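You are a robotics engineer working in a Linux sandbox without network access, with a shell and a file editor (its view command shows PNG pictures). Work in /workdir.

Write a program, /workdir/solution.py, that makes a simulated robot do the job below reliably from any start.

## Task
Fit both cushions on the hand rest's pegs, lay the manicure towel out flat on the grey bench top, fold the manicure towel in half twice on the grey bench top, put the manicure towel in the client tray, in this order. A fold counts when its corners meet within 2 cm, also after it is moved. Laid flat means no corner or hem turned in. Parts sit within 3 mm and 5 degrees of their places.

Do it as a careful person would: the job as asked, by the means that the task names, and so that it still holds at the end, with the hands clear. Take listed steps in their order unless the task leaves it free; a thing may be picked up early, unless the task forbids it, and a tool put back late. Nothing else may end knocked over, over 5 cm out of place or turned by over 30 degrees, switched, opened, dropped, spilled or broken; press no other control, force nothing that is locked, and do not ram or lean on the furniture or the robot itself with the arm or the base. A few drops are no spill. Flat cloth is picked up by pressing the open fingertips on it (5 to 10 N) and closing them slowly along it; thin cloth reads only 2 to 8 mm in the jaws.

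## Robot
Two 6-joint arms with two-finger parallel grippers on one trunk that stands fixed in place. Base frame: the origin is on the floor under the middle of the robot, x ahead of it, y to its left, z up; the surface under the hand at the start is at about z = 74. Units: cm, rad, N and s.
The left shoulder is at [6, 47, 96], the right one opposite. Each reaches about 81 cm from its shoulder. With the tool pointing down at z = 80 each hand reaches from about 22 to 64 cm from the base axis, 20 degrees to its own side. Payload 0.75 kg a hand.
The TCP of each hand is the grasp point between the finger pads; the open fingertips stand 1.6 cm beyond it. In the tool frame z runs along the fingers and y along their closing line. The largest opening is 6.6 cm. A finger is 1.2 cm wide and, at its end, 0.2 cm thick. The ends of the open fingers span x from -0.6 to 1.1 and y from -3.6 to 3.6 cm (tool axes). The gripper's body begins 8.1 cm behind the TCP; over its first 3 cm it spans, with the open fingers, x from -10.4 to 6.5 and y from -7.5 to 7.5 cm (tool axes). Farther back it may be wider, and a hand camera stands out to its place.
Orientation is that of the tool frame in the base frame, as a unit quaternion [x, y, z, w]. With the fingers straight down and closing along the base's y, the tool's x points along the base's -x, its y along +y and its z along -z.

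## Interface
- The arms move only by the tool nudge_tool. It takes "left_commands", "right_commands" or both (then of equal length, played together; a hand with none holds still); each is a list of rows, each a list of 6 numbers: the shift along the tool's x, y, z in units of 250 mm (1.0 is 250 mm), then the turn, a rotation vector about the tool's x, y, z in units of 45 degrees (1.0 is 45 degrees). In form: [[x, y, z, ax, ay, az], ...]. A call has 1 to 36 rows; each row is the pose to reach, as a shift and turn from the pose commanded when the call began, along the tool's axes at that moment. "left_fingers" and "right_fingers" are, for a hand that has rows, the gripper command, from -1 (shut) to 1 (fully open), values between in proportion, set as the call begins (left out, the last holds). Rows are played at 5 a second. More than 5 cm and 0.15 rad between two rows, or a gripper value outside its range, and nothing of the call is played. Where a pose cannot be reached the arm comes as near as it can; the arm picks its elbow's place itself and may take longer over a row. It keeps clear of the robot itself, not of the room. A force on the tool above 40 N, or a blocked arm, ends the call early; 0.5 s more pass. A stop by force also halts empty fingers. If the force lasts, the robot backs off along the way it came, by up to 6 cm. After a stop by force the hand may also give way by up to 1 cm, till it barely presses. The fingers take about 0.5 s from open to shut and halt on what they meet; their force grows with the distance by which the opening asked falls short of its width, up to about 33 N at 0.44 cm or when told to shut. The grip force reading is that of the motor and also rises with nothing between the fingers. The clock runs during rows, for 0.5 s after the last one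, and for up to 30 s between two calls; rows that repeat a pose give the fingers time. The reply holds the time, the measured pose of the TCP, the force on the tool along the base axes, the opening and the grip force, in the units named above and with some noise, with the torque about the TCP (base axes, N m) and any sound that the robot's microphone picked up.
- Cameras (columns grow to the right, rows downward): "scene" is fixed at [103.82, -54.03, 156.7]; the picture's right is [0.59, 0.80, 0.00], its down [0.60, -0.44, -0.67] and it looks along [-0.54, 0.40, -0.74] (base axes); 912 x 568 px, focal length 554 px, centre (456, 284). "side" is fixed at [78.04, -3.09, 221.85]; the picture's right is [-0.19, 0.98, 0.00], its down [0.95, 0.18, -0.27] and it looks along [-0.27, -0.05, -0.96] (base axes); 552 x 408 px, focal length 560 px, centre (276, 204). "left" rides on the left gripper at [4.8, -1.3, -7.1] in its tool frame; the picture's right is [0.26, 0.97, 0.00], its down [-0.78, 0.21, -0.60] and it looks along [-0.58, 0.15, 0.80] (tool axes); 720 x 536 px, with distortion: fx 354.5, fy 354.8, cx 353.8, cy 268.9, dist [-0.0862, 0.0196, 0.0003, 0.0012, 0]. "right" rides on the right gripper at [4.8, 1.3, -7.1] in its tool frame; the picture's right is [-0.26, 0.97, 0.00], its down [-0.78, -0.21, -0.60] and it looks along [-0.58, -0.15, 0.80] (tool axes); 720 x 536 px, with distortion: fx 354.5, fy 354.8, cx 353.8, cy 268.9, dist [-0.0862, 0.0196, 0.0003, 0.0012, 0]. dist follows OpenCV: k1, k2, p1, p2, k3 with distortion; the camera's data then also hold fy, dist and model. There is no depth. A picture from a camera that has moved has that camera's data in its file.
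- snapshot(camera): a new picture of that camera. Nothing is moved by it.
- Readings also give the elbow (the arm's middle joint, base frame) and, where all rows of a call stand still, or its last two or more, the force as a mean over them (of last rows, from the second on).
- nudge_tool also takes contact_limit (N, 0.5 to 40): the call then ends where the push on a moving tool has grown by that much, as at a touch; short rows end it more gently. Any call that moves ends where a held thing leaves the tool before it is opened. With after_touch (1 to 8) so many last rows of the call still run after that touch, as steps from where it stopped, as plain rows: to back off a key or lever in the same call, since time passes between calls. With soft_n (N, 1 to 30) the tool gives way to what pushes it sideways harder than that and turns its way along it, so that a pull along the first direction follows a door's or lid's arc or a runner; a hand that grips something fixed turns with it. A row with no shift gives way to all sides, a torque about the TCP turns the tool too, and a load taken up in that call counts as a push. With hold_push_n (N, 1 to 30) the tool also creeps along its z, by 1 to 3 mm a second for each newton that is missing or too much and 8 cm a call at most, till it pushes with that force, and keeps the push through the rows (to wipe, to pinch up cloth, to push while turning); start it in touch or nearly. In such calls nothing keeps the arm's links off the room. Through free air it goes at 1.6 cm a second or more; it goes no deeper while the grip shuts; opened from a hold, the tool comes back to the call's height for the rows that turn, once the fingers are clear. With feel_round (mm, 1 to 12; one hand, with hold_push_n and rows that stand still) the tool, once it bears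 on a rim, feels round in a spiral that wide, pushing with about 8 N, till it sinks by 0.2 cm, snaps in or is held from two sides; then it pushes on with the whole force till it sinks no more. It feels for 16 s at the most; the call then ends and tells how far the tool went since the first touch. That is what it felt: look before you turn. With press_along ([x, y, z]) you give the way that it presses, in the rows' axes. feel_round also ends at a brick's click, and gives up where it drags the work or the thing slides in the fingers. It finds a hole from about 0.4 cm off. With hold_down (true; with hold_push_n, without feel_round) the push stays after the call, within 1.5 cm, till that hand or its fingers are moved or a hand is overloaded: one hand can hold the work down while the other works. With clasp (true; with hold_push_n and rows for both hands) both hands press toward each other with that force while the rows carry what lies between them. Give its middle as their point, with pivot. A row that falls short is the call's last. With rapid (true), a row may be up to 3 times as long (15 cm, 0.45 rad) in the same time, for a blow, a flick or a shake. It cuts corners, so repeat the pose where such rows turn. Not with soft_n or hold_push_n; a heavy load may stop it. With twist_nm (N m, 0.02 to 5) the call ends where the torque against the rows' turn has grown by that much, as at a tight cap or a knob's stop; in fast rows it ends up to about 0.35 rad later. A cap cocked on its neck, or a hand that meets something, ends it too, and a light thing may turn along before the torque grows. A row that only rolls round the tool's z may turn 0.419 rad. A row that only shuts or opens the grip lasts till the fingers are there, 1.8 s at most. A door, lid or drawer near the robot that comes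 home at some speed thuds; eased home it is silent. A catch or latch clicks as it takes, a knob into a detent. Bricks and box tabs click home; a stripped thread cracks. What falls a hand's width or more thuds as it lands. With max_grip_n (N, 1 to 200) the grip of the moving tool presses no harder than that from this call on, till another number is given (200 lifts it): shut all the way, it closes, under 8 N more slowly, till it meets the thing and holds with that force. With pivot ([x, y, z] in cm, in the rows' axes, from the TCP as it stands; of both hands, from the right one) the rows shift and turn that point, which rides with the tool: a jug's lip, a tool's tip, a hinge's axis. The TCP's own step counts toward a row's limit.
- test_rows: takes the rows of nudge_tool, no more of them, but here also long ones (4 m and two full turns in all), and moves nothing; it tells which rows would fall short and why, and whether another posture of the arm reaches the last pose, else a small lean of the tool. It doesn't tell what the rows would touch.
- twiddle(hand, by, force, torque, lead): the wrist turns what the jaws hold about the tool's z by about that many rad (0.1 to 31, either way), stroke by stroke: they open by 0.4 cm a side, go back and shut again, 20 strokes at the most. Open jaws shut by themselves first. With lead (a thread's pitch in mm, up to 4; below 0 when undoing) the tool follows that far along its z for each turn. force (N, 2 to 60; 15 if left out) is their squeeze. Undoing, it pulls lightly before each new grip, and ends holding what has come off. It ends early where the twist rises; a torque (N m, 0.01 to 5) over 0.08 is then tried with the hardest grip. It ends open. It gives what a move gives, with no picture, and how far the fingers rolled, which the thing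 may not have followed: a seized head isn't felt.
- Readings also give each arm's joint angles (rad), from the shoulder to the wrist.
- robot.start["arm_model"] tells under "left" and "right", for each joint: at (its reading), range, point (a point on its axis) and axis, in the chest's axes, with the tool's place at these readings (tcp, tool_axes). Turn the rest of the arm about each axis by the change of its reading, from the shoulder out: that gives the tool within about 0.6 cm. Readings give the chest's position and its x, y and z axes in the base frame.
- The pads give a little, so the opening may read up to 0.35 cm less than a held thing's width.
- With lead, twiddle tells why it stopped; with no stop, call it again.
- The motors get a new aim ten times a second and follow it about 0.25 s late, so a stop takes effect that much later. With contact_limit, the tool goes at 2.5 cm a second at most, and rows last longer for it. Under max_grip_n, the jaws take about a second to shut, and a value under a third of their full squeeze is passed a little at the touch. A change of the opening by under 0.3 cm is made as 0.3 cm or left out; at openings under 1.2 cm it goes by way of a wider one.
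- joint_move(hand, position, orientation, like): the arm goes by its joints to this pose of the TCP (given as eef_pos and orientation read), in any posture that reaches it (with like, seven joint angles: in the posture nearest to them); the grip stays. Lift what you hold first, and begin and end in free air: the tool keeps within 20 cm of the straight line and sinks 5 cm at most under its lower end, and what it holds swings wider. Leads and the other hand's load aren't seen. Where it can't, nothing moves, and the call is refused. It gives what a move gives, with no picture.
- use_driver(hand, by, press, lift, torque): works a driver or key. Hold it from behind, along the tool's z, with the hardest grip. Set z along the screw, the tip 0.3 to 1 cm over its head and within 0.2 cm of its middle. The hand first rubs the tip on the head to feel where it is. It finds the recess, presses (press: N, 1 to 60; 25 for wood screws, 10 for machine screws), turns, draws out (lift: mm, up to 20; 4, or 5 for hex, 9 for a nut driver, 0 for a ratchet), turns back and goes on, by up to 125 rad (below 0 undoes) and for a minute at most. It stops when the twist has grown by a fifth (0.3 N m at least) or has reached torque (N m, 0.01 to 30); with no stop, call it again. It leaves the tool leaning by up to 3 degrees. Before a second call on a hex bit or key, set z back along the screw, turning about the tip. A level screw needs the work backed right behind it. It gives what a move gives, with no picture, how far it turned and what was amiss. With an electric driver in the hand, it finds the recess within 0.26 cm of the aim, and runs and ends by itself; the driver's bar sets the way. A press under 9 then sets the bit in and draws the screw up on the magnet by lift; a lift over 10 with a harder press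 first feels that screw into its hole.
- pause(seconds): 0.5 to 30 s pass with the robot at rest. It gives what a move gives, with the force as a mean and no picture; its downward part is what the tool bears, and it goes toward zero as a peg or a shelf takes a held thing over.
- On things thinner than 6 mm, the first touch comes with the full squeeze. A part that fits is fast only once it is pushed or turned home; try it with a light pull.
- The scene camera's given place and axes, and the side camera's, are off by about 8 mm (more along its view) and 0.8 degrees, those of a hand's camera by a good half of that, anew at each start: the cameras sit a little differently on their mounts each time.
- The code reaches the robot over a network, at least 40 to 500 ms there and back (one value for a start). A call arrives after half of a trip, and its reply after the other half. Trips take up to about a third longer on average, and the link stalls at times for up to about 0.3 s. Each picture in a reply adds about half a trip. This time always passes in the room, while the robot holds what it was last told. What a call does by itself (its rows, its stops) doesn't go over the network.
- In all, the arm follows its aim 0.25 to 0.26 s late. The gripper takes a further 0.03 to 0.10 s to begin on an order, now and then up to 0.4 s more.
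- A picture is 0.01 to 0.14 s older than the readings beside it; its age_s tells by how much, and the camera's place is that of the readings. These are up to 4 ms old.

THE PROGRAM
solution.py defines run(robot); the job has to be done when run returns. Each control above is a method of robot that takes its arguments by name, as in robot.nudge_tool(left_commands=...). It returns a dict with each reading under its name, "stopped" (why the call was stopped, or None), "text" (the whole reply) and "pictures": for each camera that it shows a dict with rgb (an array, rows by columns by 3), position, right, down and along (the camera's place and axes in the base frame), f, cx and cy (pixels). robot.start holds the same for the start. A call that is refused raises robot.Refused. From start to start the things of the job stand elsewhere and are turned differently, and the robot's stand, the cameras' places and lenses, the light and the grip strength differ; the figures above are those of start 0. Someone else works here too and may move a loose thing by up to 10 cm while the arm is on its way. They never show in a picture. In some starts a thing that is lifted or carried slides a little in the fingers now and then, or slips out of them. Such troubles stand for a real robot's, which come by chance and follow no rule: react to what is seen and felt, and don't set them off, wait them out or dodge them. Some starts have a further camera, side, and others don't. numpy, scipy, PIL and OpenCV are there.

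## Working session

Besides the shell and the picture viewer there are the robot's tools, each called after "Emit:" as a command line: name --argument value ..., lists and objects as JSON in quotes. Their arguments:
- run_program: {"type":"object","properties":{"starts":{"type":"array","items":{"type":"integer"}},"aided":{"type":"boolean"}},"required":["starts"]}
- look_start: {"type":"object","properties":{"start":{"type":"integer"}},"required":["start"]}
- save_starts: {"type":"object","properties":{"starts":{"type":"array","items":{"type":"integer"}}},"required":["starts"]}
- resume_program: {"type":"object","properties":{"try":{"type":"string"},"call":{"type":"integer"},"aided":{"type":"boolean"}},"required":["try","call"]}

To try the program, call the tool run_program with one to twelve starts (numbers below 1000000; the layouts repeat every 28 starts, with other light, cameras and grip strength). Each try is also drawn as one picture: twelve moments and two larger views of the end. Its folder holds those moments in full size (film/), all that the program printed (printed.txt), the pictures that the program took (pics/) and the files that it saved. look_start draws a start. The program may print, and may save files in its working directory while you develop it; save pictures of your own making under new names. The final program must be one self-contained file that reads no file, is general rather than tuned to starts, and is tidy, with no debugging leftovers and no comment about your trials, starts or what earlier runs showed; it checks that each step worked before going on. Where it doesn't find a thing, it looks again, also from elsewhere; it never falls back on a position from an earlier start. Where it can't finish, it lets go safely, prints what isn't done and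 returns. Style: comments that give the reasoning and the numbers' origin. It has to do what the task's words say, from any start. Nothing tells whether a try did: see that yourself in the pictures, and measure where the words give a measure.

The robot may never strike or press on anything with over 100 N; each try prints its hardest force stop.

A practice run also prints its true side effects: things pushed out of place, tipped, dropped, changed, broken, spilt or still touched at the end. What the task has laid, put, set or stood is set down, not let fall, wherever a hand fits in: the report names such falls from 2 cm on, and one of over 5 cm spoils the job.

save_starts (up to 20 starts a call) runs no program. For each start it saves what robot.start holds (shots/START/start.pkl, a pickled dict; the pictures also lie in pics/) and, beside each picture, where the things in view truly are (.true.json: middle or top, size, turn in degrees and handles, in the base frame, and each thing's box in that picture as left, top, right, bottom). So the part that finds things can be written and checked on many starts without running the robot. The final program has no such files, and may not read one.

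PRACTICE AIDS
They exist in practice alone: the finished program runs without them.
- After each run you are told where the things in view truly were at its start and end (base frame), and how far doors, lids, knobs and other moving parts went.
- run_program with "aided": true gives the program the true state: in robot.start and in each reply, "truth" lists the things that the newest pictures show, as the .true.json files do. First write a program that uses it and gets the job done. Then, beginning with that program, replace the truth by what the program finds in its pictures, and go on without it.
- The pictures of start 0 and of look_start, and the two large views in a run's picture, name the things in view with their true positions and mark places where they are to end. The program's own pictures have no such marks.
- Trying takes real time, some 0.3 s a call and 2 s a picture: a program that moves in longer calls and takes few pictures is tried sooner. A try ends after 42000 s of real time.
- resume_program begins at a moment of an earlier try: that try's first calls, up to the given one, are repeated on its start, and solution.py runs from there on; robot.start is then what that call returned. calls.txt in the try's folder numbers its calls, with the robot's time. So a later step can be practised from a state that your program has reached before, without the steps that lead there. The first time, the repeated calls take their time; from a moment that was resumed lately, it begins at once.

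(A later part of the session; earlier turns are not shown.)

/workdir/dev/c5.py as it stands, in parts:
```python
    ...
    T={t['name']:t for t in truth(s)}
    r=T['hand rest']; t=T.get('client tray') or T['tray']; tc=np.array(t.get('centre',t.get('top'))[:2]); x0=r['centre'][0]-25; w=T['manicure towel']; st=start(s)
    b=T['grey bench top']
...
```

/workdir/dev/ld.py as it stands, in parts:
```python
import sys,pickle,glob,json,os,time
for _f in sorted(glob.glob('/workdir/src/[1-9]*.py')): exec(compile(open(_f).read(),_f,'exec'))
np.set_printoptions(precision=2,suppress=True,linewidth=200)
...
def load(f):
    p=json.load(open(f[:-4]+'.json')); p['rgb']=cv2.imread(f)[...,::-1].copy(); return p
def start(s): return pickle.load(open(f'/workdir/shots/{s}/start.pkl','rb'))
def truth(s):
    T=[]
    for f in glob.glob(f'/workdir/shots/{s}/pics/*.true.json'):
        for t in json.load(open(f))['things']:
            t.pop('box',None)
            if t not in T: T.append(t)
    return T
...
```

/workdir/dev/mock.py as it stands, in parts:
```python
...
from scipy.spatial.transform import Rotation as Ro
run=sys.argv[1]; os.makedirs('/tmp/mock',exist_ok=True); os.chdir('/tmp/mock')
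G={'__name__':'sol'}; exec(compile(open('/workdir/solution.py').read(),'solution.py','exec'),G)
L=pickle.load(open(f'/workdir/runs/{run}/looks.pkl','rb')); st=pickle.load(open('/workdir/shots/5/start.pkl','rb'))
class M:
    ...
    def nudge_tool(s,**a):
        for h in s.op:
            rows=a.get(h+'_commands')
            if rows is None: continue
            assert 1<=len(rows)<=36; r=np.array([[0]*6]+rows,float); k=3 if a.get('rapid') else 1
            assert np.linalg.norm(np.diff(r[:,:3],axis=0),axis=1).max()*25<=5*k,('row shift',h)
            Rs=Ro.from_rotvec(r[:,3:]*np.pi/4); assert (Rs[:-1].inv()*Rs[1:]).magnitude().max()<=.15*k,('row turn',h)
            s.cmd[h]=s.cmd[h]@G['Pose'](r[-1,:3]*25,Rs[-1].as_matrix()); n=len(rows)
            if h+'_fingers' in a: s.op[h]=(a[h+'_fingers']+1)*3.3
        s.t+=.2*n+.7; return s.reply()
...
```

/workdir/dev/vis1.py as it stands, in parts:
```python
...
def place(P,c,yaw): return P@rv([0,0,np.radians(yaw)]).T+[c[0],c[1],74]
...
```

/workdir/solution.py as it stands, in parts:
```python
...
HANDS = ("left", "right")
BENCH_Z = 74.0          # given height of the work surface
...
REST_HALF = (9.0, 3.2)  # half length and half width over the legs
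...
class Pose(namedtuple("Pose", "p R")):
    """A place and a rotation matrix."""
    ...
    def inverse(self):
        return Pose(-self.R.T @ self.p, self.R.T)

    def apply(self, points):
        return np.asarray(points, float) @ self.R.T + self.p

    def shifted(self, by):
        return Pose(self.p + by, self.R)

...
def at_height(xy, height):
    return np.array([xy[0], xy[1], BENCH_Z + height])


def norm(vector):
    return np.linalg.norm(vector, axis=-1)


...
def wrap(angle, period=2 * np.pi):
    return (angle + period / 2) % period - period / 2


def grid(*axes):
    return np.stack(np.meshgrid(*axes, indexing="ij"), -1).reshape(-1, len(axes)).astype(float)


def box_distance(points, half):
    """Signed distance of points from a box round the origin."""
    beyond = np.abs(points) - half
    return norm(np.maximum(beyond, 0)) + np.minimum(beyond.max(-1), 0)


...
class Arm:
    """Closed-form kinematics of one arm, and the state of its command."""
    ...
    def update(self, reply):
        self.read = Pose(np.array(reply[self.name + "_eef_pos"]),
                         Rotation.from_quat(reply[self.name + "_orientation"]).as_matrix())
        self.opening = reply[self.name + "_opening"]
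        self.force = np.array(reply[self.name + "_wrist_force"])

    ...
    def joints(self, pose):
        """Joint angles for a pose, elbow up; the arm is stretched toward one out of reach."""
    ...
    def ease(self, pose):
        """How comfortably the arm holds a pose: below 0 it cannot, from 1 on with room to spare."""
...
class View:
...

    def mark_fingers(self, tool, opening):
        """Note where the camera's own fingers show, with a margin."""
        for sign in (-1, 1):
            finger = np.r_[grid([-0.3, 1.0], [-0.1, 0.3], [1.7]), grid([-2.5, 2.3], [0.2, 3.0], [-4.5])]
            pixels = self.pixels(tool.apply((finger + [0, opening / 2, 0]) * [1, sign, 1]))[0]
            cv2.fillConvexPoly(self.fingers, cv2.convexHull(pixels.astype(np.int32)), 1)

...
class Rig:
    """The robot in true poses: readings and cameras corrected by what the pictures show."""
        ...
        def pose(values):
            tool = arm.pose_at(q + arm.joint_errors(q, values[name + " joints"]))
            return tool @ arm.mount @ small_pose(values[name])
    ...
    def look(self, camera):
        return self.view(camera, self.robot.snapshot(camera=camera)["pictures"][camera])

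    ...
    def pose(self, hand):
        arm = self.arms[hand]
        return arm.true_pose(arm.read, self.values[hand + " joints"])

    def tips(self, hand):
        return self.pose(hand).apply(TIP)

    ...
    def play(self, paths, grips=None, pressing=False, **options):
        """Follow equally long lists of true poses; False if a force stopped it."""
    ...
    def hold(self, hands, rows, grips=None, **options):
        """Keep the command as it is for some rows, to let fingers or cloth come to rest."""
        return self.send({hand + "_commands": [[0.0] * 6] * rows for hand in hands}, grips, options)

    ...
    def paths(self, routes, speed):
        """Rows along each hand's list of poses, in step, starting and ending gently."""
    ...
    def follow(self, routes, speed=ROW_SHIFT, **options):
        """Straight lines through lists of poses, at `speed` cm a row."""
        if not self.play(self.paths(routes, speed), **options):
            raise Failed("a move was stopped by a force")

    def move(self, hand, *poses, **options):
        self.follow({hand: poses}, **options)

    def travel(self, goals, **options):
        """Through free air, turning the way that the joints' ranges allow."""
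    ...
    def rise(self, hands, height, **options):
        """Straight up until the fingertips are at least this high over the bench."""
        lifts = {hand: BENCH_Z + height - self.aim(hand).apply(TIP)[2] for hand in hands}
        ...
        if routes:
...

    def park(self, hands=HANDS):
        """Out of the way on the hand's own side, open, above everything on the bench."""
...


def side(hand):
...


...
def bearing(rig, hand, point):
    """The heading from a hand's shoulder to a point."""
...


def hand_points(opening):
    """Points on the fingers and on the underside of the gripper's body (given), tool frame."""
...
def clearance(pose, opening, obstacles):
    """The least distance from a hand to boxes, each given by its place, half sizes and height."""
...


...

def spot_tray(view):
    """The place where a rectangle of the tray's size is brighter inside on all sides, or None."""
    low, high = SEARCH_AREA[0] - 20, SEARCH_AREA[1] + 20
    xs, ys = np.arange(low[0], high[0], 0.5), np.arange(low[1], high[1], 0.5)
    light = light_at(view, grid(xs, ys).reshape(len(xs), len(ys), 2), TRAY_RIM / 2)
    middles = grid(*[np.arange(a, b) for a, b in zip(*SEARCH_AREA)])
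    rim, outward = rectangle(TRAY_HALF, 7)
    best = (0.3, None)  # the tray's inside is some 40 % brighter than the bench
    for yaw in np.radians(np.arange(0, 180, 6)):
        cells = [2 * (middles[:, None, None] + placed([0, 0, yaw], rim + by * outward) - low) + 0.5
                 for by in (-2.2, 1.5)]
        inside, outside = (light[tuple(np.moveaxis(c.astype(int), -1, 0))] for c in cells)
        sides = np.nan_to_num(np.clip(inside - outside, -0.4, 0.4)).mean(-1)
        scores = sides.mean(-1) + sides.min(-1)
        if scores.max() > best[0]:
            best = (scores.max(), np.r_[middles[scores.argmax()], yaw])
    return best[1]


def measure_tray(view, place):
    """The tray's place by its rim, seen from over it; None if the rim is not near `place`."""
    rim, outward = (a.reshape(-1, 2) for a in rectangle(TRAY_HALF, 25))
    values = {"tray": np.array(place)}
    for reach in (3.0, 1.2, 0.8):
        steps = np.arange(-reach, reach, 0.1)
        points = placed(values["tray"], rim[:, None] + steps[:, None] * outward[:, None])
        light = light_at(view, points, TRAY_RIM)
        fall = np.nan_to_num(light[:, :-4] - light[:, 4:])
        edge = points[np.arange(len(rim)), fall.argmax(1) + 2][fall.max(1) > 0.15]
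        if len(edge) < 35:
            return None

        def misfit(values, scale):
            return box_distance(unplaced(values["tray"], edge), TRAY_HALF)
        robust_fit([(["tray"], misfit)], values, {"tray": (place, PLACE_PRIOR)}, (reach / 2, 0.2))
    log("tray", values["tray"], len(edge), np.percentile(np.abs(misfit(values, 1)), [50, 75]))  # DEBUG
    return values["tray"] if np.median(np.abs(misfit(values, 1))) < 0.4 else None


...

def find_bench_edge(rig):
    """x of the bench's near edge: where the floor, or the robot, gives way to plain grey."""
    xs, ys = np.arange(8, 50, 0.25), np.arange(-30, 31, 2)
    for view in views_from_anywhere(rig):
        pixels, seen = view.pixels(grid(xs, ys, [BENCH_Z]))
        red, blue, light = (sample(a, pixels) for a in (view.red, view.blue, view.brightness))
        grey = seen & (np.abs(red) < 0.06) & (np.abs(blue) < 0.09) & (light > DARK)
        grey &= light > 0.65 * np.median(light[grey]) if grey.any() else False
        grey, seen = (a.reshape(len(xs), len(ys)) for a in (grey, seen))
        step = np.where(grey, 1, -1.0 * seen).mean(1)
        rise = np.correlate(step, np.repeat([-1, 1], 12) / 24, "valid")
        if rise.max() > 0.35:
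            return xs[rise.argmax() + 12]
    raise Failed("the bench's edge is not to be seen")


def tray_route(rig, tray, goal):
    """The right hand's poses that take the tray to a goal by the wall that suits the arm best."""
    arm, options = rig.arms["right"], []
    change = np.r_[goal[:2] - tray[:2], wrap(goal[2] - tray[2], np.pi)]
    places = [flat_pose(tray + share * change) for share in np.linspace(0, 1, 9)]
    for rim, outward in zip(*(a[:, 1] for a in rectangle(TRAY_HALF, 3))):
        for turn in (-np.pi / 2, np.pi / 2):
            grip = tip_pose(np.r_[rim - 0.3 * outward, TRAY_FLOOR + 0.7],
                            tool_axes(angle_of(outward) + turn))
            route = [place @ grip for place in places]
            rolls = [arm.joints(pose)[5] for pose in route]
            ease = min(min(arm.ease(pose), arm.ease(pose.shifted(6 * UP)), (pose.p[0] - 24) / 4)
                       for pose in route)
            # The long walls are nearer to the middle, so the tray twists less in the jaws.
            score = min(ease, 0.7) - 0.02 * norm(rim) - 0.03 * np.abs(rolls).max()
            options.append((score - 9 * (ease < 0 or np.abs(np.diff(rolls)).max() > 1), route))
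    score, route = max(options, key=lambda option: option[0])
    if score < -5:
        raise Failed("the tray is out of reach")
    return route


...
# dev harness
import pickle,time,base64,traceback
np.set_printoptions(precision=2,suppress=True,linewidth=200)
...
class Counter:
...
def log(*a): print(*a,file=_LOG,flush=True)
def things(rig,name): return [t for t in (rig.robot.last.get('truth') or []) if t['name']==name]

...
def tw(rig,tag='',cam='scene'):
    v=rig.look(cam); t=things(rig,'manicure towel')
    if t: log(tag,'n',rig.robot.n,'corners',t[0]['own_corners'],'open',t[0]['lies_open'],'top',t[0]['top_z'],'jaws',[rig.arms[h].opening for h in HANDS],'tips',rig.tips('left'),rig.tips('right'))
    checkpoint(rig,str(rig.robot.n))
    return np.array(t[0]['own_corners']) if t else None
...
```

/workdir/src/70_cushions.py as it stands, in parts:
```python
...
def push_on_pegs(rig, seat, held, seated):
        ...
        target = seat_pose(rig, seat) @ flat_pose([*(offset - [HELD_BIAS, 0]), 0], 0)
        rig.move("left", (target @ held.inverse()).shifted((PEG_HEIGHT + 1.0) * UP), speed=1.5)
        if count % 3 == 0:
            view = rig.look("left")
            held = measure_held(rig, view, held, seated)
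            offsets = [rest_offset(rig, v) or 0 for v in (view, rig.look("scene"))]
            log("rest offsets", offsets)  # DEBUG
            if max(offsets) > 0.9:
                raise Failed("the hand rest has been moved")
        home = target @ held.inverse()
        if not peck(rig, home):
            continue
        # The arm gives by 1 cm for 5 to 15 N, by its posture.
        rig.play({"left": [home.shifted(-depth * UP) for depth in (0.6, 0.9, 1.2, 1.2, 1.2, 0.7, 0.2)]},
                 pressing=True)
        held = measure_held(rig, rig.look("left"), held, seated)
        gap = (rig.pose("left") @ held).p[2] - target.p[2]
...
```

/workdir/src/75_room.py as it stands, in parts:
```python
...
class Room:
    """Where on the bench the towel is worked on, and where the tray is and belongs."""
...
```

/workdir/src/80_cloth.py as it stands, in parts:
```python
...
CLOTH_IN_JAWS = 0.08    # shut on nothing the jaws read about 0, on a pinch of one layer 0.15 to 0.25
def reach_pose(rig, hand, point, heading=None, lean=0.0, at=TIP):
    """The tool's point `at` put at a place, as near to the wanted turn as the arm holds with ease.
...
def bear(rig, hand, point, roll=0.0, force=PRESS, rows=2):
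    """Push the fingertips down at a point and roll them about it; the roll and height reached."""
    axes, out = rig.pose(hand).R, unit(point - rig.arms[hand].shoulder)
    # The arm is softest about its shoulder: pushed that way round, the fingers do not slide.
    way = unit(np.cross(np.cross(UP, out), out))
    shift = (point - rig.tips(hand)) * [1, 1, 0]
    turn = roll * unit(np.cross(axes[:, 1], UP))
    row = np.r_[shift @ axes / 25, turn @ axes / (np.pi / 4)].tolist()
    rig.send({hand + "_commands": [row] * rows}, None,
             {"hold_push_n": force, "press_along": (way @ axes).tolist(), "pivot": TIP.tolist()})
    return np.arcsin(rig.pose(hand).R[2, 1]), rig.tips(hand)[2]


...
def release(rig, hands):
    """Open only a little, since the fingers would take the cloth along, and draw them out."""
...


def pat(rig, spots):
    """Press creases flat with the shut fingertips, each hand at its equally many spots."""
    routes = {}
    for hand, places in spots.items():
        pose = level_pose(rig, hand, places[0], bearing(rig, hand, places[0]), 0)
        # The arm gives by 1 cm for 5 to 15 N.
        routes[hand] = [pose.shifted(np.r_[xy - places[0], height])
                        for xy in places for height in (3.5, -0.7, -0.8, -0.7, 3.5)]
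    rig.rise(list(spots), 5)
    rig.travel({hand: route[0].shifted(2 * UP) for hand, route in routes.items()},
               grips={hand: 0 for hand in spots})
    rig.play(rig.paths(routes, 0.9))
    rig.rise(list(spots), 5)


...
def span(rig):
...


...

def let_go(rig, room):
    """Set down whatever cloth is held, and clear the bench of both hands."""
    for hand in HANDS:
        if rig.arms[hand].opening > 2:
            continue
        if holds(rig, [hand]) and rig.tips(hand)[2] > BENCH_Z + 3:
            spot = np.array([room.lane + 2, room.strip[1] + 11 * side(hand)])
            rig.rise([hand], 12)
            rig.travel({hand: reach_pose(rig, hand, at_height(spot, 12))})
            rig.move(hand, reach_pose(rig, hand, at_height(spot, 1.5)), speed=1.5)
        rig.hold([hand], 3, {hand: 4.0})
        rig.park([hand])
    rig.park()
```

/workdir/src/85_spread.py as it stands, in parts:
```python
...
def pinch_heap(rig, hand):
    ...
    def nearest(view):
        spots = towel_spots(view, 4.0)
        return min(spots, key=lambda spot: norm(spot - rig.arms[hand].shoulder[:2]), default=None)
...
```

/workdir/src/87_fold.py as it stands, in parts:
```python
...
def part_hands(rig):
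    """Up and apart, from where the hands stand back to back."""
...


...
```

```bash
        spot = nearest(look_down(rig, {hand: (spot + 2 * direction(heading), heading)}, 32)[hand])
        log("heap", hand, spot)  # DEBUG
        if spot is not None and pinch(rig, hand, spot, heading, 5.5, stiffness=0.3):
            return True
        rig.park([hand])
    raise Failed("the fingers do not get hold of the towel")


def take_heap(rig, room):
    """The towel in the left hand; if that cannot reach it, the right one draws it over first."""
    for _ in range(3):
        if pinch_heap(rig, "left"):
            return
        pinch_heap(rig, "right")
        rig.rise(["right"], 12, speed=1.5)
        rig.travel({"right": reach_pose(rig, "right", at_height((room.lane, 2), 12))}, speed=2.5)
        rig.move("right", reach_pose(rig, "right", at_height((room.lane, 4), 1.5)), speed=1.5)
        release(rig, ["right"])
        rig.park(["right"])
        tw(rig, "fetched")  # DEBUG
    raise Failed("the towel stays out of the left hand's reach")


def pinch_tip(rig, hand, tip, outward):
    """Look closely at the tip near a place and pinch it."""
    for depth, opening in CORNER_PINCHES:
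        view = look_down(rig, {hand: (tip - 2 * direction(outward), bearing(rig, hand, tip))}, 25)[hand]
        tip, outward = find_tip(towel_edge(view), tip, outward, 9)
        log(" tip", hand, tip, "%.0f" % np.degrees(outward))  # DEBUG
        if pinch(rig, hand, tip - depth * direction(outward), outward, opening):
            return
    raise Failed("the fingers do not get hold of the towel's tip")


def trail(rig, room):
    """Let the towel hang from the left hand and draw it out along the lane; its far tip."""
    rig.rise(["left"], 14, speed=2)
    rig.rise(["right"], 14)
    start, end = at_height((room.lane, -12), DIAGONAL), at_height((room.lane, 40), 1.2)
    rig.travel({"left": reach_pose(rig, "left", start),
                "right": view_pose(rig, "right", (room.lane, 3), np.pi / 2, 58, lean=0.55)},
               grips={"right": MAX_OPENING})
    rig.hold(["left"], 5)
    tw(rig, "hang")  # DEBUG
    check_hold(rig, ["left"])
    rig.move("left", *[reach_pose(rig, "left", point) for point in np.linspace(start, end, 8)[1:]],
             speed=2.5)
    check_hold(rig, ["left"])
    edge = towel_edge(rig.look("right"))
    tw(rig, "trailed")  # DEBUG
    if len(edge) < 20:
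        raise Failed("the trailed towel is not to be seen")
    return edge[norm(edge - end[:2]).argmax()]


def take_diagonal(rig, room):
    """Get two opposite corners into the hands, with the tray set aside on the way."""
    take_heap(rig, room)
    for count in range(7):
        tip = trail(rig, room)
        if count == 0:
            move_tray(rig, room, lambda: room.tray_aside, 2.0)
            tw(rig, "tray aside")  # DEBUG
        toward = tip - rig.tips("left")[:2]
        log("trail", count, tip, "%.1f" % norm(toward))  # DEBUG
        # From 3 cm inside a corner the opposite one is 45 cm away, the next farthest 38.
        if count > 0 and norm(toward) > 40.5:
            pinch_tip(rig, "right", tip, angle_of(toward))
            return
        release(rig, ["left"])
        pinch_tip(rig, "left", tip, angle_of(toward))
    raise Failed("the towel does not trail from a corner")


def shake_out(rig, end, width, length, slack=0.0):
    """Lift the towel by the two held corners, shake it and lay it down toward the robot."""
    def station(distance, height, width=width):
        return {hand: reach_pose(rig, hand, at_height(end + [distance, side(hand) * width / 2], height),
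                                 -side(hand) * np.pi / 4, 0.1) for hand in HANDS}
    rig.rise(HANDS, 15, speed=2)
    rig.travel(station(12, 36, width - slack), speed=2)
    tw(rig, "  up")  # DEBUG
    rig.play({hand: [rig.pose(hand).shifted([swing, 0, 0]) for swing in [3, 3, -3, -3] * 2 + [0] * 3]
              for hand in HANDS}, rapid=True)
    lay(rig, station, length, ramp=7, speed=3.2)


def find_flaps(rig, view):
    """The tips of the flaps that a view shows, by the hand that each is nearer to.

    A flap of the towel folded on its diagonal reaches 22.7 cm out, 8.5 cm from the middle.
    """
    middle = (rig.tips("left") + rig.tips("right"))[:2] / 2
    points, tips = towel_edge(view) - middle, {}
    for hand in HANDS:
        half = points[(side(hand) * points[:, 1] > 2) & (norm(points) < 32)]
        tip = half[half[:, 0].argmax()] if len(half) else np.zeros(2)
        log("  flap", view.camera, hand, tip)  # DEBUG
        if 17 < tip[0] < 27 and 4 < abs(tip[1]) < 14:
            tips[hand] = middle + tip
    return tips


def upper_flap(rig, view, tips):
    """The hand on the side of the flap that lies on top: its long hem shows on the other one."""
    scores = {}
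    for hand in HANDS:
        corner = rig.tips(other(hand))[:2] - [0, 2.5 * side(hand)]
        facing = unit(corner - tips[hand])[::-1] * [-1, 1] * side(hand)
        # A hem that faces away from the camera does not show even if it is on top.
        scores[hand] = (hem_contrast(view, tips[hand], corner)
                        - 0.015 * np.clip(3 * unit(view.pose.p[:2] - tips[hand]) @ facing, 0, 1))
        log("  hem", hand, "%.3f %.3f" % (hem_contrast(view, tips[hand], corner), unit(view.pose.p[:2] - tips[hand]) @ facing))  # DEBUG
    return max(scores, key=scores.get)


def take_long_edge(rig, room):
    """From two opposite corners in the hands to the two ends of a long edge."""
    width = min(span(rig) + 0.3, DIAGONAL - 6)
    end = np.array([max(room.edge + 1.5, 25), room.sheet[1]])
    tips = {}
    for slack in (0, 8, 14):
        shake_out(rig, end, width, 21.5, slack)
        views = [rig.look(camera) for camera in rig.fixed_cameras]
        tips = {hand: tip for view in views for hand, tip in find_flaps(rig, view).items()}
        if len(tips) == 2:
            break
    checkpoint(rig, "M", room=vars(room))  # DEBUG
    # Flaps that no fixed camera shows are left to the hand's own look.
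    expected = {hand: end + [21.5, 8.5 * side(hand)] for hand in HANDS}
    if len(tips) == 1:
        hand = next(iter(tips))
    else:
        hand = upper_flap(rig, views[rig.fixed_cameras.index("scene")], {**expected, **tips})
    log("upper", hand)  # DEBUG
    release(rig, [hand])
    pinch_tip(rig, hand, tips.get(hand, expected[hand]), side(hand) * 0.17)
    tw(rig, "adjacent")  # DEBUG


def corner_of(patch, x, y, inset=0.0):
    """A patch's corner by the signs of its x and y, or a point that far inside it."""
    return placed(patch.place, (patch.half - inset / np.sqrt(2)) * [x, y])


def survey_sheet(rig, place):
    """The towel as it lies, each hand's part of its outline, and whether it is flat."""
    sheet, edges = survey_patch(rig, place, SHEET_HALF, 30, 0.2)
    # A corner or hem that is turned in by 2 cm takes 1 cm or more from the outline.
    return sheet, edges, sheet.flaw < 1.0 and np.abs(sheet.half - SHEET_HALF).max() < 0.6


def lay_sheet(rig, room):
    """Lay the towel out from a long edge, and pat down the creases that the pinches leave."""
    end = room.sheet + [3.3, 0]
    shake_out(rig, end, min(span(rig) + 0.3, TOWEL_LONG - 4), TOWEL_SHORT - 2.1)
    unpinch(rig, HANDS, 4.5)
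    sheet = survey_sheet(rig, np.r_[end + [SHEET_HALF[0] - 3, 0], 0])[0]
    tw(rig, "unpinched")  # DEBUG
    if np.abs(sheet.half - SHEET_HALF).max() > 2.5 or sheet.flaw > 7:
        raise Failed("the towel has not opened out")
    pat(rig, {hand: [corner_of(sheet, -1, side(hand), inset) for inset in (2.8, 1.5)] for hand in HANDS})
    return survey_sheet(rig, sheet.place)


def spread(rig, room):
    """Lay the towel out flat; its patch and each hand's part of its outline."""
    take_diagonal(rig, room)
    checkpoint(rig, "diag", room=vars(room))  # DEBUG
    take_long_edge(rig, room)
    for count in range(3):
        sheet, edges, flat = lay_sheet(rig, room)
        tw(rig, "sheet %s" % flat)  # DEBUG
        if flat:
            return sheet, edges
        if count < 2:
            for hand in HANDS:
                pinch_tip(rig, hand, corner_of(sheet, -1, side(hand)), side(hand) * 0.75 * np.pi)
    raise Failed("a corner or hem stays turned in")


E
cat > src/87_fold.py <<'E'
# ---------------------------------------------------------------- folding
#
# Both hands pinch the line of a fold at its ends and lift it, so that the halves hang side by
# side with their hems level; then the doubled cloth is laid down like a single sheet.

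STRIP_HALF = np.array([6.8, TOWEL_LONG / 2])    # a fold's bend takes up about 4 mm
PACKET_HALF = np.array([6.8, 9.8])
# Laying a fold down moves its upper half against the lower one; the pinches lie off the
# middle by half of that.
FIRST_BIAS, SECOND_BIAS = 0.3, -0.4
TWO_LAYERS = (0.28, 0.65)   # the jaws on a pinch of both layers; one reads less, a jam more


def fold_stations(rig, pinches, yaw, width):
    """A function for both hands' poses round a middle, the pinched line lying across `yaw`.

    Each tool may tip about that line, which does not change its pinch: by `tilt`, or as
    near to that as the arm reaches with the gripper's body clear of the bench.
    """
    def station(xy, height, yaw=yaw, tilt=0, to_line=about_z(-yaw)):
        poses = {}
        for hand, pose in pinches.items():
            arm = rig.arms[hand]
            point = at_height(xy + side(hand) * width / 2 * direction(yaw + np.pi / 2), height)
            options = [tip_pose(point, about_z(yaw) @ about_y(-angle) @ to_line @ pose.R)
                       for angle in np.radians(sorted(range(-66, 67, 3), key=lambda a: abs(a - tilt)))]
            options = [p for p in options if p.apply(BODY)[:, 2].min() > BENCH_Z + 1]
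            poses[hand] = next((p for p in options if arm.ease(p) > 0.3), max(options, key=arm.ease))
        return poses
    return station


def lift_fold(rig, pinches, yaw, height, pull):
    """Lift the pinched line and pull it taut; the function for its stations."""
    middle = (rig.tips("left") + rig.tips("right"))[:2] / 2
    width = norm(pinches["left"].apply(TIP) - pinches["right"].apply(TIP))
    loose = fold_stations(rig, pinches, yaw, width)
    carry(rig, [loose(middle, 4), loose(middle, height - 1)], 1.5)
    carry(rig, [fold_stations(rig, pinches, yaw, width + pull)(middle, height)], 0.5)
    rig.hold(HANDS, 3)
    tw(rig, "  hanging")  # DEBUG
    check_hold(rig, HANDS)
    return fold_stations(rig, pinches, yaw, span(rig))


def pinch_sheet(rig, sheet, edges):
    """Pinch both short edges at their middles, each as its own hand's camera has seen it."""
    pinches = {}
    for hand in HANDS:
        own = fit_patch(edges[hand], sheet.place, sheet.half, spread=0.03, scales=(0.7, 0.25))
        xy = placed(own.place, np.array([FIRST_BIAS, side(hand) * (own.half[1] - 2)]))
        pinches[hand] = level_pose(rig, hand, xy, sheet.place[2] - side(hand) * np.pi / 2, 5.2,
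                                   period=2 * np.pi, stiffness=5)
    rig.travel({hand: pose.shifted(6 * UP) for hand, pose in pinches.items()},
               grips={hand: 5.2 for hand in HANDS}, max_grip_n=33)
    for hand in HANDS:
        press(rig, hand, pinches[hand])
    shut(rig, HANDS)
    return pinches


def first_fold(rig, room, sheet, edges):
    """Fold the flat towel along its length; the strip, its fold toward the robot."""
    for _ in range(3):
        pinches = pinch_sheet(rig, sheet, edges)
        if holds(rig, HANDS):
            break
        unpinch(rig, HANDS, 5.2)
        sheet, edges, flat = survey_sheet(rig, sheet.place)
        if not flat:
            raise Failed("a missed pinch has rumpled the towel")
    else:
        raise Failed("the fingers do not get hold of the flat towel")
    station = lift_fold(rig, pinches, sheet.place[2], 18, pull=1.2)
    end = np.array([room.strip[0] + 1.2, room.sheet[1]])
    lay(rig, lambda distance, height: station(end + [distance, 0], height, 0), 12.2, ramp=10)
    if room.strip[1] > end[1] + 1:
        carry(rig, [station(np.array([end[0], room.strip[1]]), 0.8, 0)], 1.2)
    release(rig, HANDS)
    return survey_strip(rig, np.r_[room.strip + [STRIP_HALF[0], 0], 0])


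def survey_strip(rig, place):
    strip = survey_patch(rig, place, STRIP_HALF, 25, 0.3)[0]
    tw(rig, "strip")  # DEBUG
    # Hems that miss each other by 2 cm make the strip 1 cm wider.
    if abs(strip.half[0] - STRIP_HALF[0]) > 0.5 or abs(strip.half[1] - STRIP_HALF[1]) > 0.7 or strip.flaw > 1.5:
        raise Failed("the first fold's corners do not meet")
    return strip


def pinch_strip(rig, strip, opening):
    """Pinch the strip across its middle: the left hand at the fold, the right one at the hems.

    The hands stand back to back, 10 degrees apart so that their cameras clear each other.
    """
    yaw = strip.place[2]
    spots = {hand: at_height(placed(strip.place, np.array([-side(hand) * (strip.half[0] - 1.35),
                                                           SECOND_BIAS])), 0) for hand in HANDS}
    options = [{"left": tip_pose(spots["left"], tool_axes(yaw + np.pi, -lean - np.radians(10))),
                "right": tip_pose(spots["right"], tool_axes(yaw, lean))}
               for lean in np.radians(np.arange(0, 26, 2.5))]
    pinches = max(options, key=lambda poses: min(0.4, *(rig.arms[h].ease(poses[h]) for h in HANDS)))
    rig.travel({"right": pinches["right"].shifted(4 * UP), "left": pinches["left"].shifted([0, 16, 10])},
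               grips={hand: opening for hand in HANDS}, max_grip_n=33)
    press(rig, "right", pinches["right"])
    rig.move("left", pinches["left"].shifted([-1, 0, 4]))
    press(rig, "left", pinches["left"])
    # Closed half way, the fingers push up both layers in a hump.  Closing on along the bench
    # would squeeze the lower one out again, so the right hand first rises by a few mm.
    rig.hold(HANDS, 4, {hand: 2.0 for hand in HANDS}, max_grip_n=12)
    raised = rig.pose("right").shifted(0.45 * UP)
    relieve(rig, "right")
    for _ in range(7):
        if rig.pose("right").p[2] > raised.p[2] - 0.12:
            break
        rig.move("right", raised, speed=0.5)
    shut(rig, HANDS)
    return pinches


def second_fold(rig, room, strip):
    """Fold the strip across its length; the packet, its last fold to the right."""
    for opening in (5.3, 6.0, 4.8, 6.6):
        pinches = pinch_strip(rig, strip, opening)
        tw(rig, "  pinched")  # DEBUG
        if holds(rig, HANDS) and TWO_LAYERS[0] < rig.arms["right"].opening < TWO_LAYERS[1]:
            break
        unpinch(rig, HANDS, opening)
        part_hands(rig)
        strip = survey_strip(rig, strip.place)
    else:
        raise Failed("the fingers do not get hold of both layers")
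    station = lift_fold(rig, pinches, strip.place[2] + np.pi / 2, 24, pull=0.5)
    end = np.array([strip.place[0], room.strip[1] - 10])
    lay(rig, lambda distance, height: station(end + [0, distance], height, np.pi / 2, tilt=38),
        18.25, ramp=12, over=0.3, end=1.0)
    release(rig, HANDS)
    part_hands(rig)
    rig.park(["left"])
    return survey_packet(rig, np.r_[end + [0, PACKET_HALF[1] - 1], 0], 0.5)


def part_hands(rig):
    """Up and apart, from where the hands stand back to back."""
    rig.follow({hand: [rig.pose(hand).shifted([0, 9 * side(hand), 9])] for hand in HANDS}, speed=2)


def survey_packet(rig, place, height):
    """The twice folded towel, if its layers lie on each other."""
    heading = place[2] + wrap(bearing(rig, "right", place) - place[2], np.pi)
    view = look_down(rig, {"right": (place[:2], heading)}, 40)["right"]
    packet = fit_patch(towel_edge(view, height), place, PACKET_HALF)
    tw(rig, "packet")  # DEBUG
    if np.abs(packet.half - PACKET_HALF).max() > 0.7 or packet.flaw > 2.0:
        raise Failed("the folded towel's corners do not meet")
    return packet


E
cat > src/88_tray.py <<'E'
# ---------------------------------------------------------------- into the tray

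APEX_DEPTH = 2.4    # the pinch lies this far inside the corner where both folds meet


def pinch_apex(rig, packet):
    """Pinch the one corner that holds all four layers together; the packet as last seen."""
    for opening in (5.8, 6.4, 5.2):
        yaw = packet.place[2] + np.pi / 4
        view = look_down(rig, {"right": (corner_of(packet, -1, -1, 5), yaw)}, 24)["right"]
        packet = fit_patch(towel_edge(view, 0.5), packet.place, packet.half, spread=0.03)
        if pinch(rig, "right", corner_of(packet, -1, -1, APEX_DEPTH), packet.place[2] + np.pi / 4,
                 opening, period=2 * np.pi, stiffness=5) and rig.arms["right"].opening > 0.4:
            return packet
        unpinch(rig, ["right"], opening)
    raise Failed("the fingers do not get hold of the folded towel")


def draw_in(rig, packet, tray):
    """Draw the packet over the rim by its apex, low, so that its layers never hang apart.

    It swings in behind the hand like a trailer, about a point 15 cm back on its diagonal,
    and the hand turns along with it.  Returns where it should then lie.
    """
    start, axes = rig.tips("right")[:2], rig.pose("right").R
    diagonal = packet.place[2] + angle_of(packet.half)
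    to_middle = norm(packet.half) - APEX_DEPTH
    trailing = angle_of(start - tray[:2])
    for _ in range(4):  # the end depends on how the packet arrives, and that on the end
        end = tray[:2] - to_middle * direction(trailing)
        length, axle, poses = norm(end - start), start + 15 * direction(diagonal), []
        for gone in np.linspace(0, length, int(length / 2)):
            xy = start + gone * unit(end - start)
            trailing = angle_of(axle - xy)
            axle = xy + 15 * direction(trailing)
            height = min(1.5 + 0.35 * gone, 5, 1.2 + 0.75 * (length - gone))
            poses.append(tip_pose(at_height(xy, height), about_z(trailing - diagonal) @ axes))
    log("  draw", end, "yaw", np.degrees(wrap(trailing - angle_of(packet.half) + np.pi / 2 - tray[2], np.pi)), min(rig.arms["right"].ease(p) for p in poses))  # DEBUG
    rig.move("right", *poses, speed=2)
    check_hold(rig, ["right"])
    return np.r_[tray[:2], trailing - angle_of(packet.half)]


def put_in_tray(rig, room, packet):
    """Bring the packet into the tray and see that it lies inside, still folded."""
    move_tray(rig, room, lambda: room.tray_aside, 3.0)
    packet = pinch_apex(rig, packet)
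    tw(rig, "apex")  # DEBUG
    place = draw_in(rig, packet, room.tray)
    release(rig, ["right"])
    tw(rig, "drawn")  # DEBUG
    packet = survey_packet(rig, place, TRAY_FLOOR + 0.5)
    room.tray, expected = None, room.tray   # the towel may have drawn it along
    locate_tray(rig, room, expected)
    corners = np.array([corner_of(packet, x, y) for x, y in grid([-1, 1], [-1, 1])])
    log("  inside", box_distance(unplaced(room.tray, corners), TRAY_HALF))  # DEBUG
    if box_distance(unplaced(room.tray, corners), TRAY_HALF).max() > 0.3:
        raise Failed("the towel lies on the tray's rim")
    return packet


E
cat > src/90_run.py <<'E'
# ---------------------------------------------------------------- the job

def do_towel(rig, room):
    """Spread, fold and stow the towel; after any mishap it is taken up anew as a heap."""
    for _ in range(6):
        try:
            sheet, edges = spread(rig, room)
            checkpoint(rig, "flat", room=vars(room), sheet=tuple(sheet), edges=edges)  # DEBUG
            strip = first_fold(rig, room, sheet, edges)
            checkpoint(rig, "strip", room=vars(room), strip=tuple(strip))  # DEBUG
            packet = second_fold(rig, room, strip)
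            checkpoint(rig, "packet", room=vars(room), packet=tuple(packet))  # DEBUG
            return put_in_tray(rig, room, packet)
        except Failed as trouble:
            print("Starting over with the towel:", trouble)
            start_over(rig, room, trouble)  # DEBUG
            let_go(rig, room)
    raise Failed("the towel is not folded and in the tray")


def put_tray_back(rig, room, packet):
    """Slide the tray to where it stood, gripping it clear of the towel in it."""
    if room.tray_home is None:
        return
    cloth = np.zeros((0, 2))
    if packet is not None:
        outline = placed(packet.place, rectangle(packet.half, 12)[0].reshape(-1, 2))
        corners = [corner_of(packet, x, y) for x, y in grid([-1, 1], [-1, 1])]
        cloth = unplaced(room.tray, np.r_[outline, corners])
    move_tray(rig, room, lambda: room.tray_home, 1.5, cloth)


def run(robot):
    rig, room, packet = Rig(robot), None, None
    step = "the cushions are not fitted and the towel is not folded"
    try:
        calibrate(rig)
        fit_cushions(rig)
        rig.park()
        step = "the towel is not folded and in the tray"
        room = Room(rig)
        checkpoint(rig, "cush", room=vars(room))  # DEBUG
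        packet = do_towel(rig, room)
    except Failed as trouble:
        print(f"Not done: {step} ({trouble}).")
    try:
        if room is not None:
            put_tray_back(rig, room, packet)
        rig.park()
        tw(rig, "end")  # DEBUG
    except Failed as trouble:
        print(f"Not done: the tray is not back in its place ({trouble}).")
E
python3 - <<'E'
p='/workdir/src/50_rig.py'; s=open(p).read()
s=s.replace('''    points = [grid(np.linspace(-10.4, 6.5, 8), np.linspace(-7.5, 7.5, 7), [-8.1])]
''','''    points = [BODY]
''')
s=s.replace('''SCALES = (25, 9, 4, 2, 1)   # pixels of misfit still trusted, from coarse to fine
''','''SCALES = (25, 9, 4, 2, 1)   # pixels of misfit still trusted, from coarse to fine
# The underside of the gripper's body in the tool frame (given).
BODY = grid(np.linspace(-10.4, 6.5, 8), np.linspace(-7.5, 7.5, 7), [-8.1])
''')
s=s.replace('''"""Points on the fingers and on the underside of the gripper's body (given), tool frame."""''','''"""Points on the fingers and on the underside of the gripper's body, in the tool frame."""''')
open(p,'w').write(s)
p='/workdir/src/75_room.py'; s=open(p).read()
s=s.replace("gap = norm(cloth - placed(tray, rim - 1.5 * outward)).min(initial=2.0)","gap = norm(cloth - (rim - 1.5 * outward)).min(initial=2.0)")
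s=s.replace("It keeps off the points of `cloth`, a towel in the tray.","It keeps off `cloth`, the outline of a towel in the tray's own plan.")
open(p,'w').write(s)
E
tail -c 200 src/70_cushions.py | cat -A | tail -4
```

```text
        seated = seated_cushions(rig)$
        if len(seated) == len(SEATS):$
            return$
    raise Failed(f"only {len(seated)} of the two cushions could be fitted")$
```

```bash
cd /workdir; python3 - <<'E'
p='src/80_cloth.py'; s=open(p).read()
s=s.replace('''                        for xy in places for height in (3.5, -0.7, -0.8, -0.7, 3.5)]''','''                        for xy in places for height in (3.5, 2.2, 1, 0, -0.8, -0.8, -0.8, 0.5, 2, 3.5)]''')
s=s.replace("    rig.play(rig.paths(routes, 0.9))\n","    rig.play(routes)\n")
a=s.index('def let_go(rig, room):')
s=s[:a]+'''def part_hands(rig):
    """Up and apart, from where the hands stand back to back."""
    rig.follow({hand: [rig.pose(hand).shifted([0, 9 * side(hand), 9])] for hand in HANDS}, speed=2)


def let_go(rig, room):
    """Set down whatever cloth is held, and clear the bench of both hands."""
    keeper = [hand for hand in HANDS if CLOTH_IN_JAWS < rig.arms[hand].opening < 2
              and rig.tips(hand)[2] > BENCH_Z + 3][:1]
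    free = [hand for hand in HANDS if hand not in keeper]
    rig.hold(free, 3, {hand: max(rig.arms[hand].opening, 3.0) for hand in free})
    if span(rig) < 25:
        rig.rise(HANDS, 5)
        part_hands(rig)
    rig.park(free)
    for hand in keeper:
        spot = (room.lane + 2, room.strip[1])
        rig.rise([hand], 12)
        rig.travel({hand: reach_pose(rig, hand, at_height(spot, 12))})
        rig.move(hand, reach_pose(rig, hand, at_height(spot, 1.5)), speed=1.5)
        release(rig, [hand])
        rig.park([hand])


'''
open(p,'w').write(s)
p='src/87_fold.py'; s=open(p).read()
a=s.index('def part_hands(rig):'); b=s.index('def survey_packet')
s=s[:a]+s[b:]
s=s.replace("    heading = place[2] + wrap(bearing(rig, \"right\", place) - place[2], np.pi)\n","    outward = bearing(rig, \"right\", place)\n    heading = outward + wrap(place[2] - outward, np.pi)\n")
open(p,'w').write(s)
p='src/85_spread.py'; s=open(p).read()
s=s.replace("np.pi / 2, 58, lean=0.55)","np.pi / 2, 62, lean=0.55)")
open(p,'w').write(s)
E
printf '\n\n' >> src/70_cushions.py
cat > dev/f.py <<'E'
# dev wrapper for the whole job
def dist(c): return np.array([norm(c[i]-c[j]) for i,j in ((0,3),(1,2),(0,1),(3,2),(0,2),(1,3))])
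def tw(rig,tag='',cam='scene'):
    rig.look(cam); t=things(rig,'manicure towel'); y=things(rig,'client tray')
    head='%s n%d t%.0f w%.0f jaws %.2f %.2f'%(tag,rig.robot.n,rig.robot.__dict__.get('t',0),time.time()-_T0,*[rig.arms[h].opening for h in HANDS])
    if t and 'own_corners' in t[0]:
        c=np.array(t[0]['own_corners']); c2=c-[0,0,74]
        head+=' | '+' '.join('(%.1f %.1f %.1f)'%tuple(p) for p in c2)+' open %s top %.1f'%(t[0]['lies_open'],t[0]['top_z']-74)
        if dist(c).min()<6: head+=' D '+' '.join('%.2f'%d for d in dist(c))
    if y and tag in('tray aside','end'): head+=' tray '+str({k:v for k,v in y[0].items() if k in('centre','middle','turn','yaw','yaw_deg','turn_deg')})
    log(head)
OVER=[0,0]
class Abort(Exception): pass
def start_over(rig,room,trouble):
    log('OVER',trouble); tw(rig,'over'); OVER[0]+=1
    if OVER[0]>OVER[1]: raise Abort()
def reroom(d):
    r=Room.__new__(Room); r.__dict__.update(d); return r
_run=run
@guarded
def run(robot): _run(Counter(robot))
E
cat > dev/mock2.py <<'E'
# scripted kinematic check of the whole towel pipeline over the layouts
import sys,os,pickle,glob,json,numpy as np,cv2,inspect,time
from scipy.spatial.transform import Rotation as Ro
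os.makedirs('/tmp/mock',exist_ok=True); os.chdir('/tmp/mock')
src=''.join(open(f).read() for f in sorted(glob.glob('/workdir/src/[1-9]*.py')))
def one(s,upper,verbose=False):
    G={'__name__':'sol'}; exec(compile(src,'solution.py','exec'),G); globals().update({k:v for k,v in G.items() if k[0]!='_'})
    st=pickle.load(open(f'/workdir/shots/{s}/start.pkl','rb')); T={}
    for f in glob.glob(f'/workdir/shots/{s}/pics/*.true.json'):
        for t in json.load(open(f))['things']: T[t['name']]=t
    mid=lambda t:np.array(t.get('centre',t.get('middle'))[:2]); 
    rest=np.r_[mid(T['hand rest']),np.pi/2]; x0=round(rest[0]-25)
    yk=[k for k in T['client tray'] if 'yaw' in k or 'turn' in k][0]
    S=dict(tray=np.r_[mid(T['client tray']),wrap(np.radians(T['client tray'][yk]),np.pi)],heap=mid(T['manicure towel']),n=0); notes={}
    def note(k,v):
        st_=[f.function for f in inspect.stack(0) if f.filename=='solution.py' and f.function not in('send','play','follow','move','travel','carry','do_towel','spread','<lambda>','<dictcomp>','hold')]
        k=k+' '+'<'.join(st_[:3]); notes[k]=min(notes.get(k,9),v)
    class M:
        Refused=type('Refused',(Exception,),{})
        def __init__(s):
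            s.start=st; s.t=0; s.n=0; s.op={'left':6.6,'right':6.6}; s.arm={h:Arm(h,st) for h in s.op}; s.cmd={h:s.arm[h].read for h in s.op}; s.shut={}
        def reply(s):
            r=dict(time=s.t,stopped=None,text='')
            for h in s.op: r.update({h+'_eef_pos':s.cmd[h].p.tolist(),h+'_orientation':Ro.from_matrix(s.cmd[h].R).as_quat().tolist(),h+'_opening':max(s.op[h],.45),h+'_wrist_force':[0,0,0]})
            return r
        def nudge_tool(s,**a):
            s.n+=1; P={}
            for h in s.op:
                rows=a.get(h+'_commands')
                if rows is None: continue
                assert 1<=len(rows)<=36; r=np.array([[0]*6]+rows,float); k=3 if a.get('rapid') else 1
                assert np.linalg.norm(np.diff(r[:,:3],axis=0),axis=1).max()*25<=5*k,('row shift',h)
                Rs=Ro.from_rotvec(r[:,3:]*np.pi/4); assert (Rs[:-1].inv()*Rs[1:]).magnitude().max()<=.15*k,('row turn',h)
                P[h]=[s.cmd[h]@Pose(x[:3]*25,R.as_matrix()) for x,R in zip(r[1:],Rs[1:])]; n=len(rows)
                if h+'_fingers' in a: s.op[h]=(a[h+'_fingers']+1)*3.3
                q=np.array([s.arm[h].joints(p) for p in [s.cmd[h]]+P[h]])
                if abs(np.diff(q,axis=0)).max()>.5: note('jump '+h,-abs(np.diff(q,axis=0)).max())
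                s.cmd[h]=P[h][-1]
                for p in P[h][::2]+P[h][-1:]:
                    e=s.arm[h].ease(p); pts=p.apply(hand_points(s.op[h])); c=clearance(p,s.op[h],[(rest,REST_HALF,8.6)])
                    if e<0.05: note('ease '+h,e)
                    if c<.7: note('rest '+h,c)
                    if pts[:,0].max()>x0+56: note('wall '+h,x0+58-pts[:,0].max())
                    if p.p[0]<21.5: note('trunk '+h,p.p[0]-22)
                    if pts[:56,2].min()<75.5: note('bench '+h,pts[:56,2].min()-74)
            for i in range(0,n,2):
                a_,b_=(P[h][i] if h in P else s.cmd[h] for h in HANDS)
                if norm(a_.p-b_.p)<30:
                    box=grid(np.linspace(-10.4,6.5,6),np.linspace(-7.5,7.5,5),[-8.1,-12]); d=box_distance((a_.inverse()@b_).apply(box)-[-1.95,0,-12],[8.45,7.5,4]).min()
                    if d<1: note('hands',d)
            s.t+=.2*n+.8; return s.reply()
        def snapshot(s,camera): s.t+=.4; return dict(s.reply(),pictures={camera:None})
    m=M(); rig=Rig(m)
    for h in HANDS: rig.values[h+' joints']*=0
    rig.values['rest']=rest
    class V: camera='scene'
    G['Rig'].look=lambda self,c:(m.snapshot(c),V)[1]
    G.update(log=(print if verbose else lambda *a:0),tw=lambda *a:0,checkpoint=lambda *a,**k:0,start_over=lambda *a:1/0)
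    G['find_bench_edge']=lambda rig:x0
    G['spot_tray']=lambda v:S['tray']; G['measure_tray']=lambda v,p:S['tray'].copy()
    tr=G['tray_route']
    def tray_route(rig,tray,goal,cloth): r=tr(rig,tray,goal,cloth); S['tray']=goal.copy(); return r
    G['tray_route']=tray_route
    def spots(v,mg):
        if inspect.stack(0)[2].function=='pinch_heap' and inspect.stack(0)[1].frame.f_locals['hand']=='right': h=S['heap']; S['heap']=np.array([room.lane,-4]); return h+grid([-4,0,4],[-4,0,4])
        return S['heap']+grid([-4,0,4],[-4,0,4])
    G['towel_spots']=spots
    def edge(v,h=0):
        if inspect.stack(0)[1].function=='trail': S['n']+=1; return np.tile(rig.tips('left')[:2]-[1,[0,20,38,43][S['n']]],(30,1))
        return np.zeros((30,2))
    G['towel_edge']=edge; G['find_tip']=lambda p,n,o,w:(n,o); G['fit_patch']=lambda p,pl,h,**k:Patch(np.array(pl),np.array(h),0)
    G['find_flaps']=lambda rig,v:{h:(rig.tips('left')+rig.tips('right'))[:2]/2+[21.5,8.5*side(h)] for h in HANDS}; G['upper_flap']=lambda *a:upper
    rig.park(); room=Room(rig); t0=time.process_time()
    try: G['put_tray_back'](rig,room,G['do_towel'](rig,room)); rig.park(); res='ok'
    except ZeroDivisionError as e: res='FAILED '+repr(e.__context__)+' '+'<'.join(f.name for f in __import__('traceback').extract_tb(e.__context__.__traceback__)[::-1][:4])
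    print(s,upper,'x0',x0,'yb %.0f'%(rest[1]-34.5),res,'sim %.0f calls %d cpu %.0f'%(m.t,m.n,time.process_time()-t0))
    for k,v in notes.items(): print('     %.2f'%v,k)
for a in sys.argv[1:]:
    one(int(a.rstrip('lv')),'left' if 'l' in a else 'right','v' in a)
E
python3 dev/mock2.py 0l 4l 14 7l 1l 6l 2>&1 | tail -80
```

```text
0 left x0 34 yb -10 ok sim 461 calls 223 cpu 1
     -0.01 ease left shake_out<lay_sheet
     0.66 rest left settle<press<pinch_sheet
     0.40 rest left press<pinch_sheet<first_fold
     0.39 rest left bear<press<pinch_sheet
     0.68 rest left shut<pinch_sheet<first_fold
     0.00 ease left press<pinch_strip<second_fold
     0.33 hands press<pinch_strip<second_fold
     -0.13 ease left bear<press<pinch_strip
     0.16 hands bear<press<pinch_strip
     -0.02 ease left pinch_strip<second_fold
     0.39 hands pinch_strip<second_fold
     0.39 hands bear<relieve<pinch_strip
     -0.02 ease left shut<pinch_strip<second_fold
     0.88 hands shut<pinch_strip<second_fold
     0.22 hands lift_fold<second_fold
     0.32 hands lay<second_fold
     -1.46 ease left lay<second_fold
     1.25 bench left lay<second_fold
     -1.46 ease left release<second_fold
     1.40 bench left release<second_fold
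     -0.04 ease left part_hands<second_fold
Traceback (most recent call last):
  File "/workdir/dev/mock2.py", line 79, in <module>
    one(int(a.rstrip('lv')),'left' if 'l' in a else 'right','v' in a)
    ~~~^^^^^^^^^^^^^^^^^^^^^^^^^^^^^^^^^^^^^^^^^^^^^^^^^^^^^^^^^^^^^^
  File "/workdir/dev/mock2.py", line 13, in one
    yk=[k for k in T['client tray'] if 'yaw' in k or 'turn' in k][0]
                   ~^^^^^^^^^^^^^^^
KeyError: 'client tray'
```

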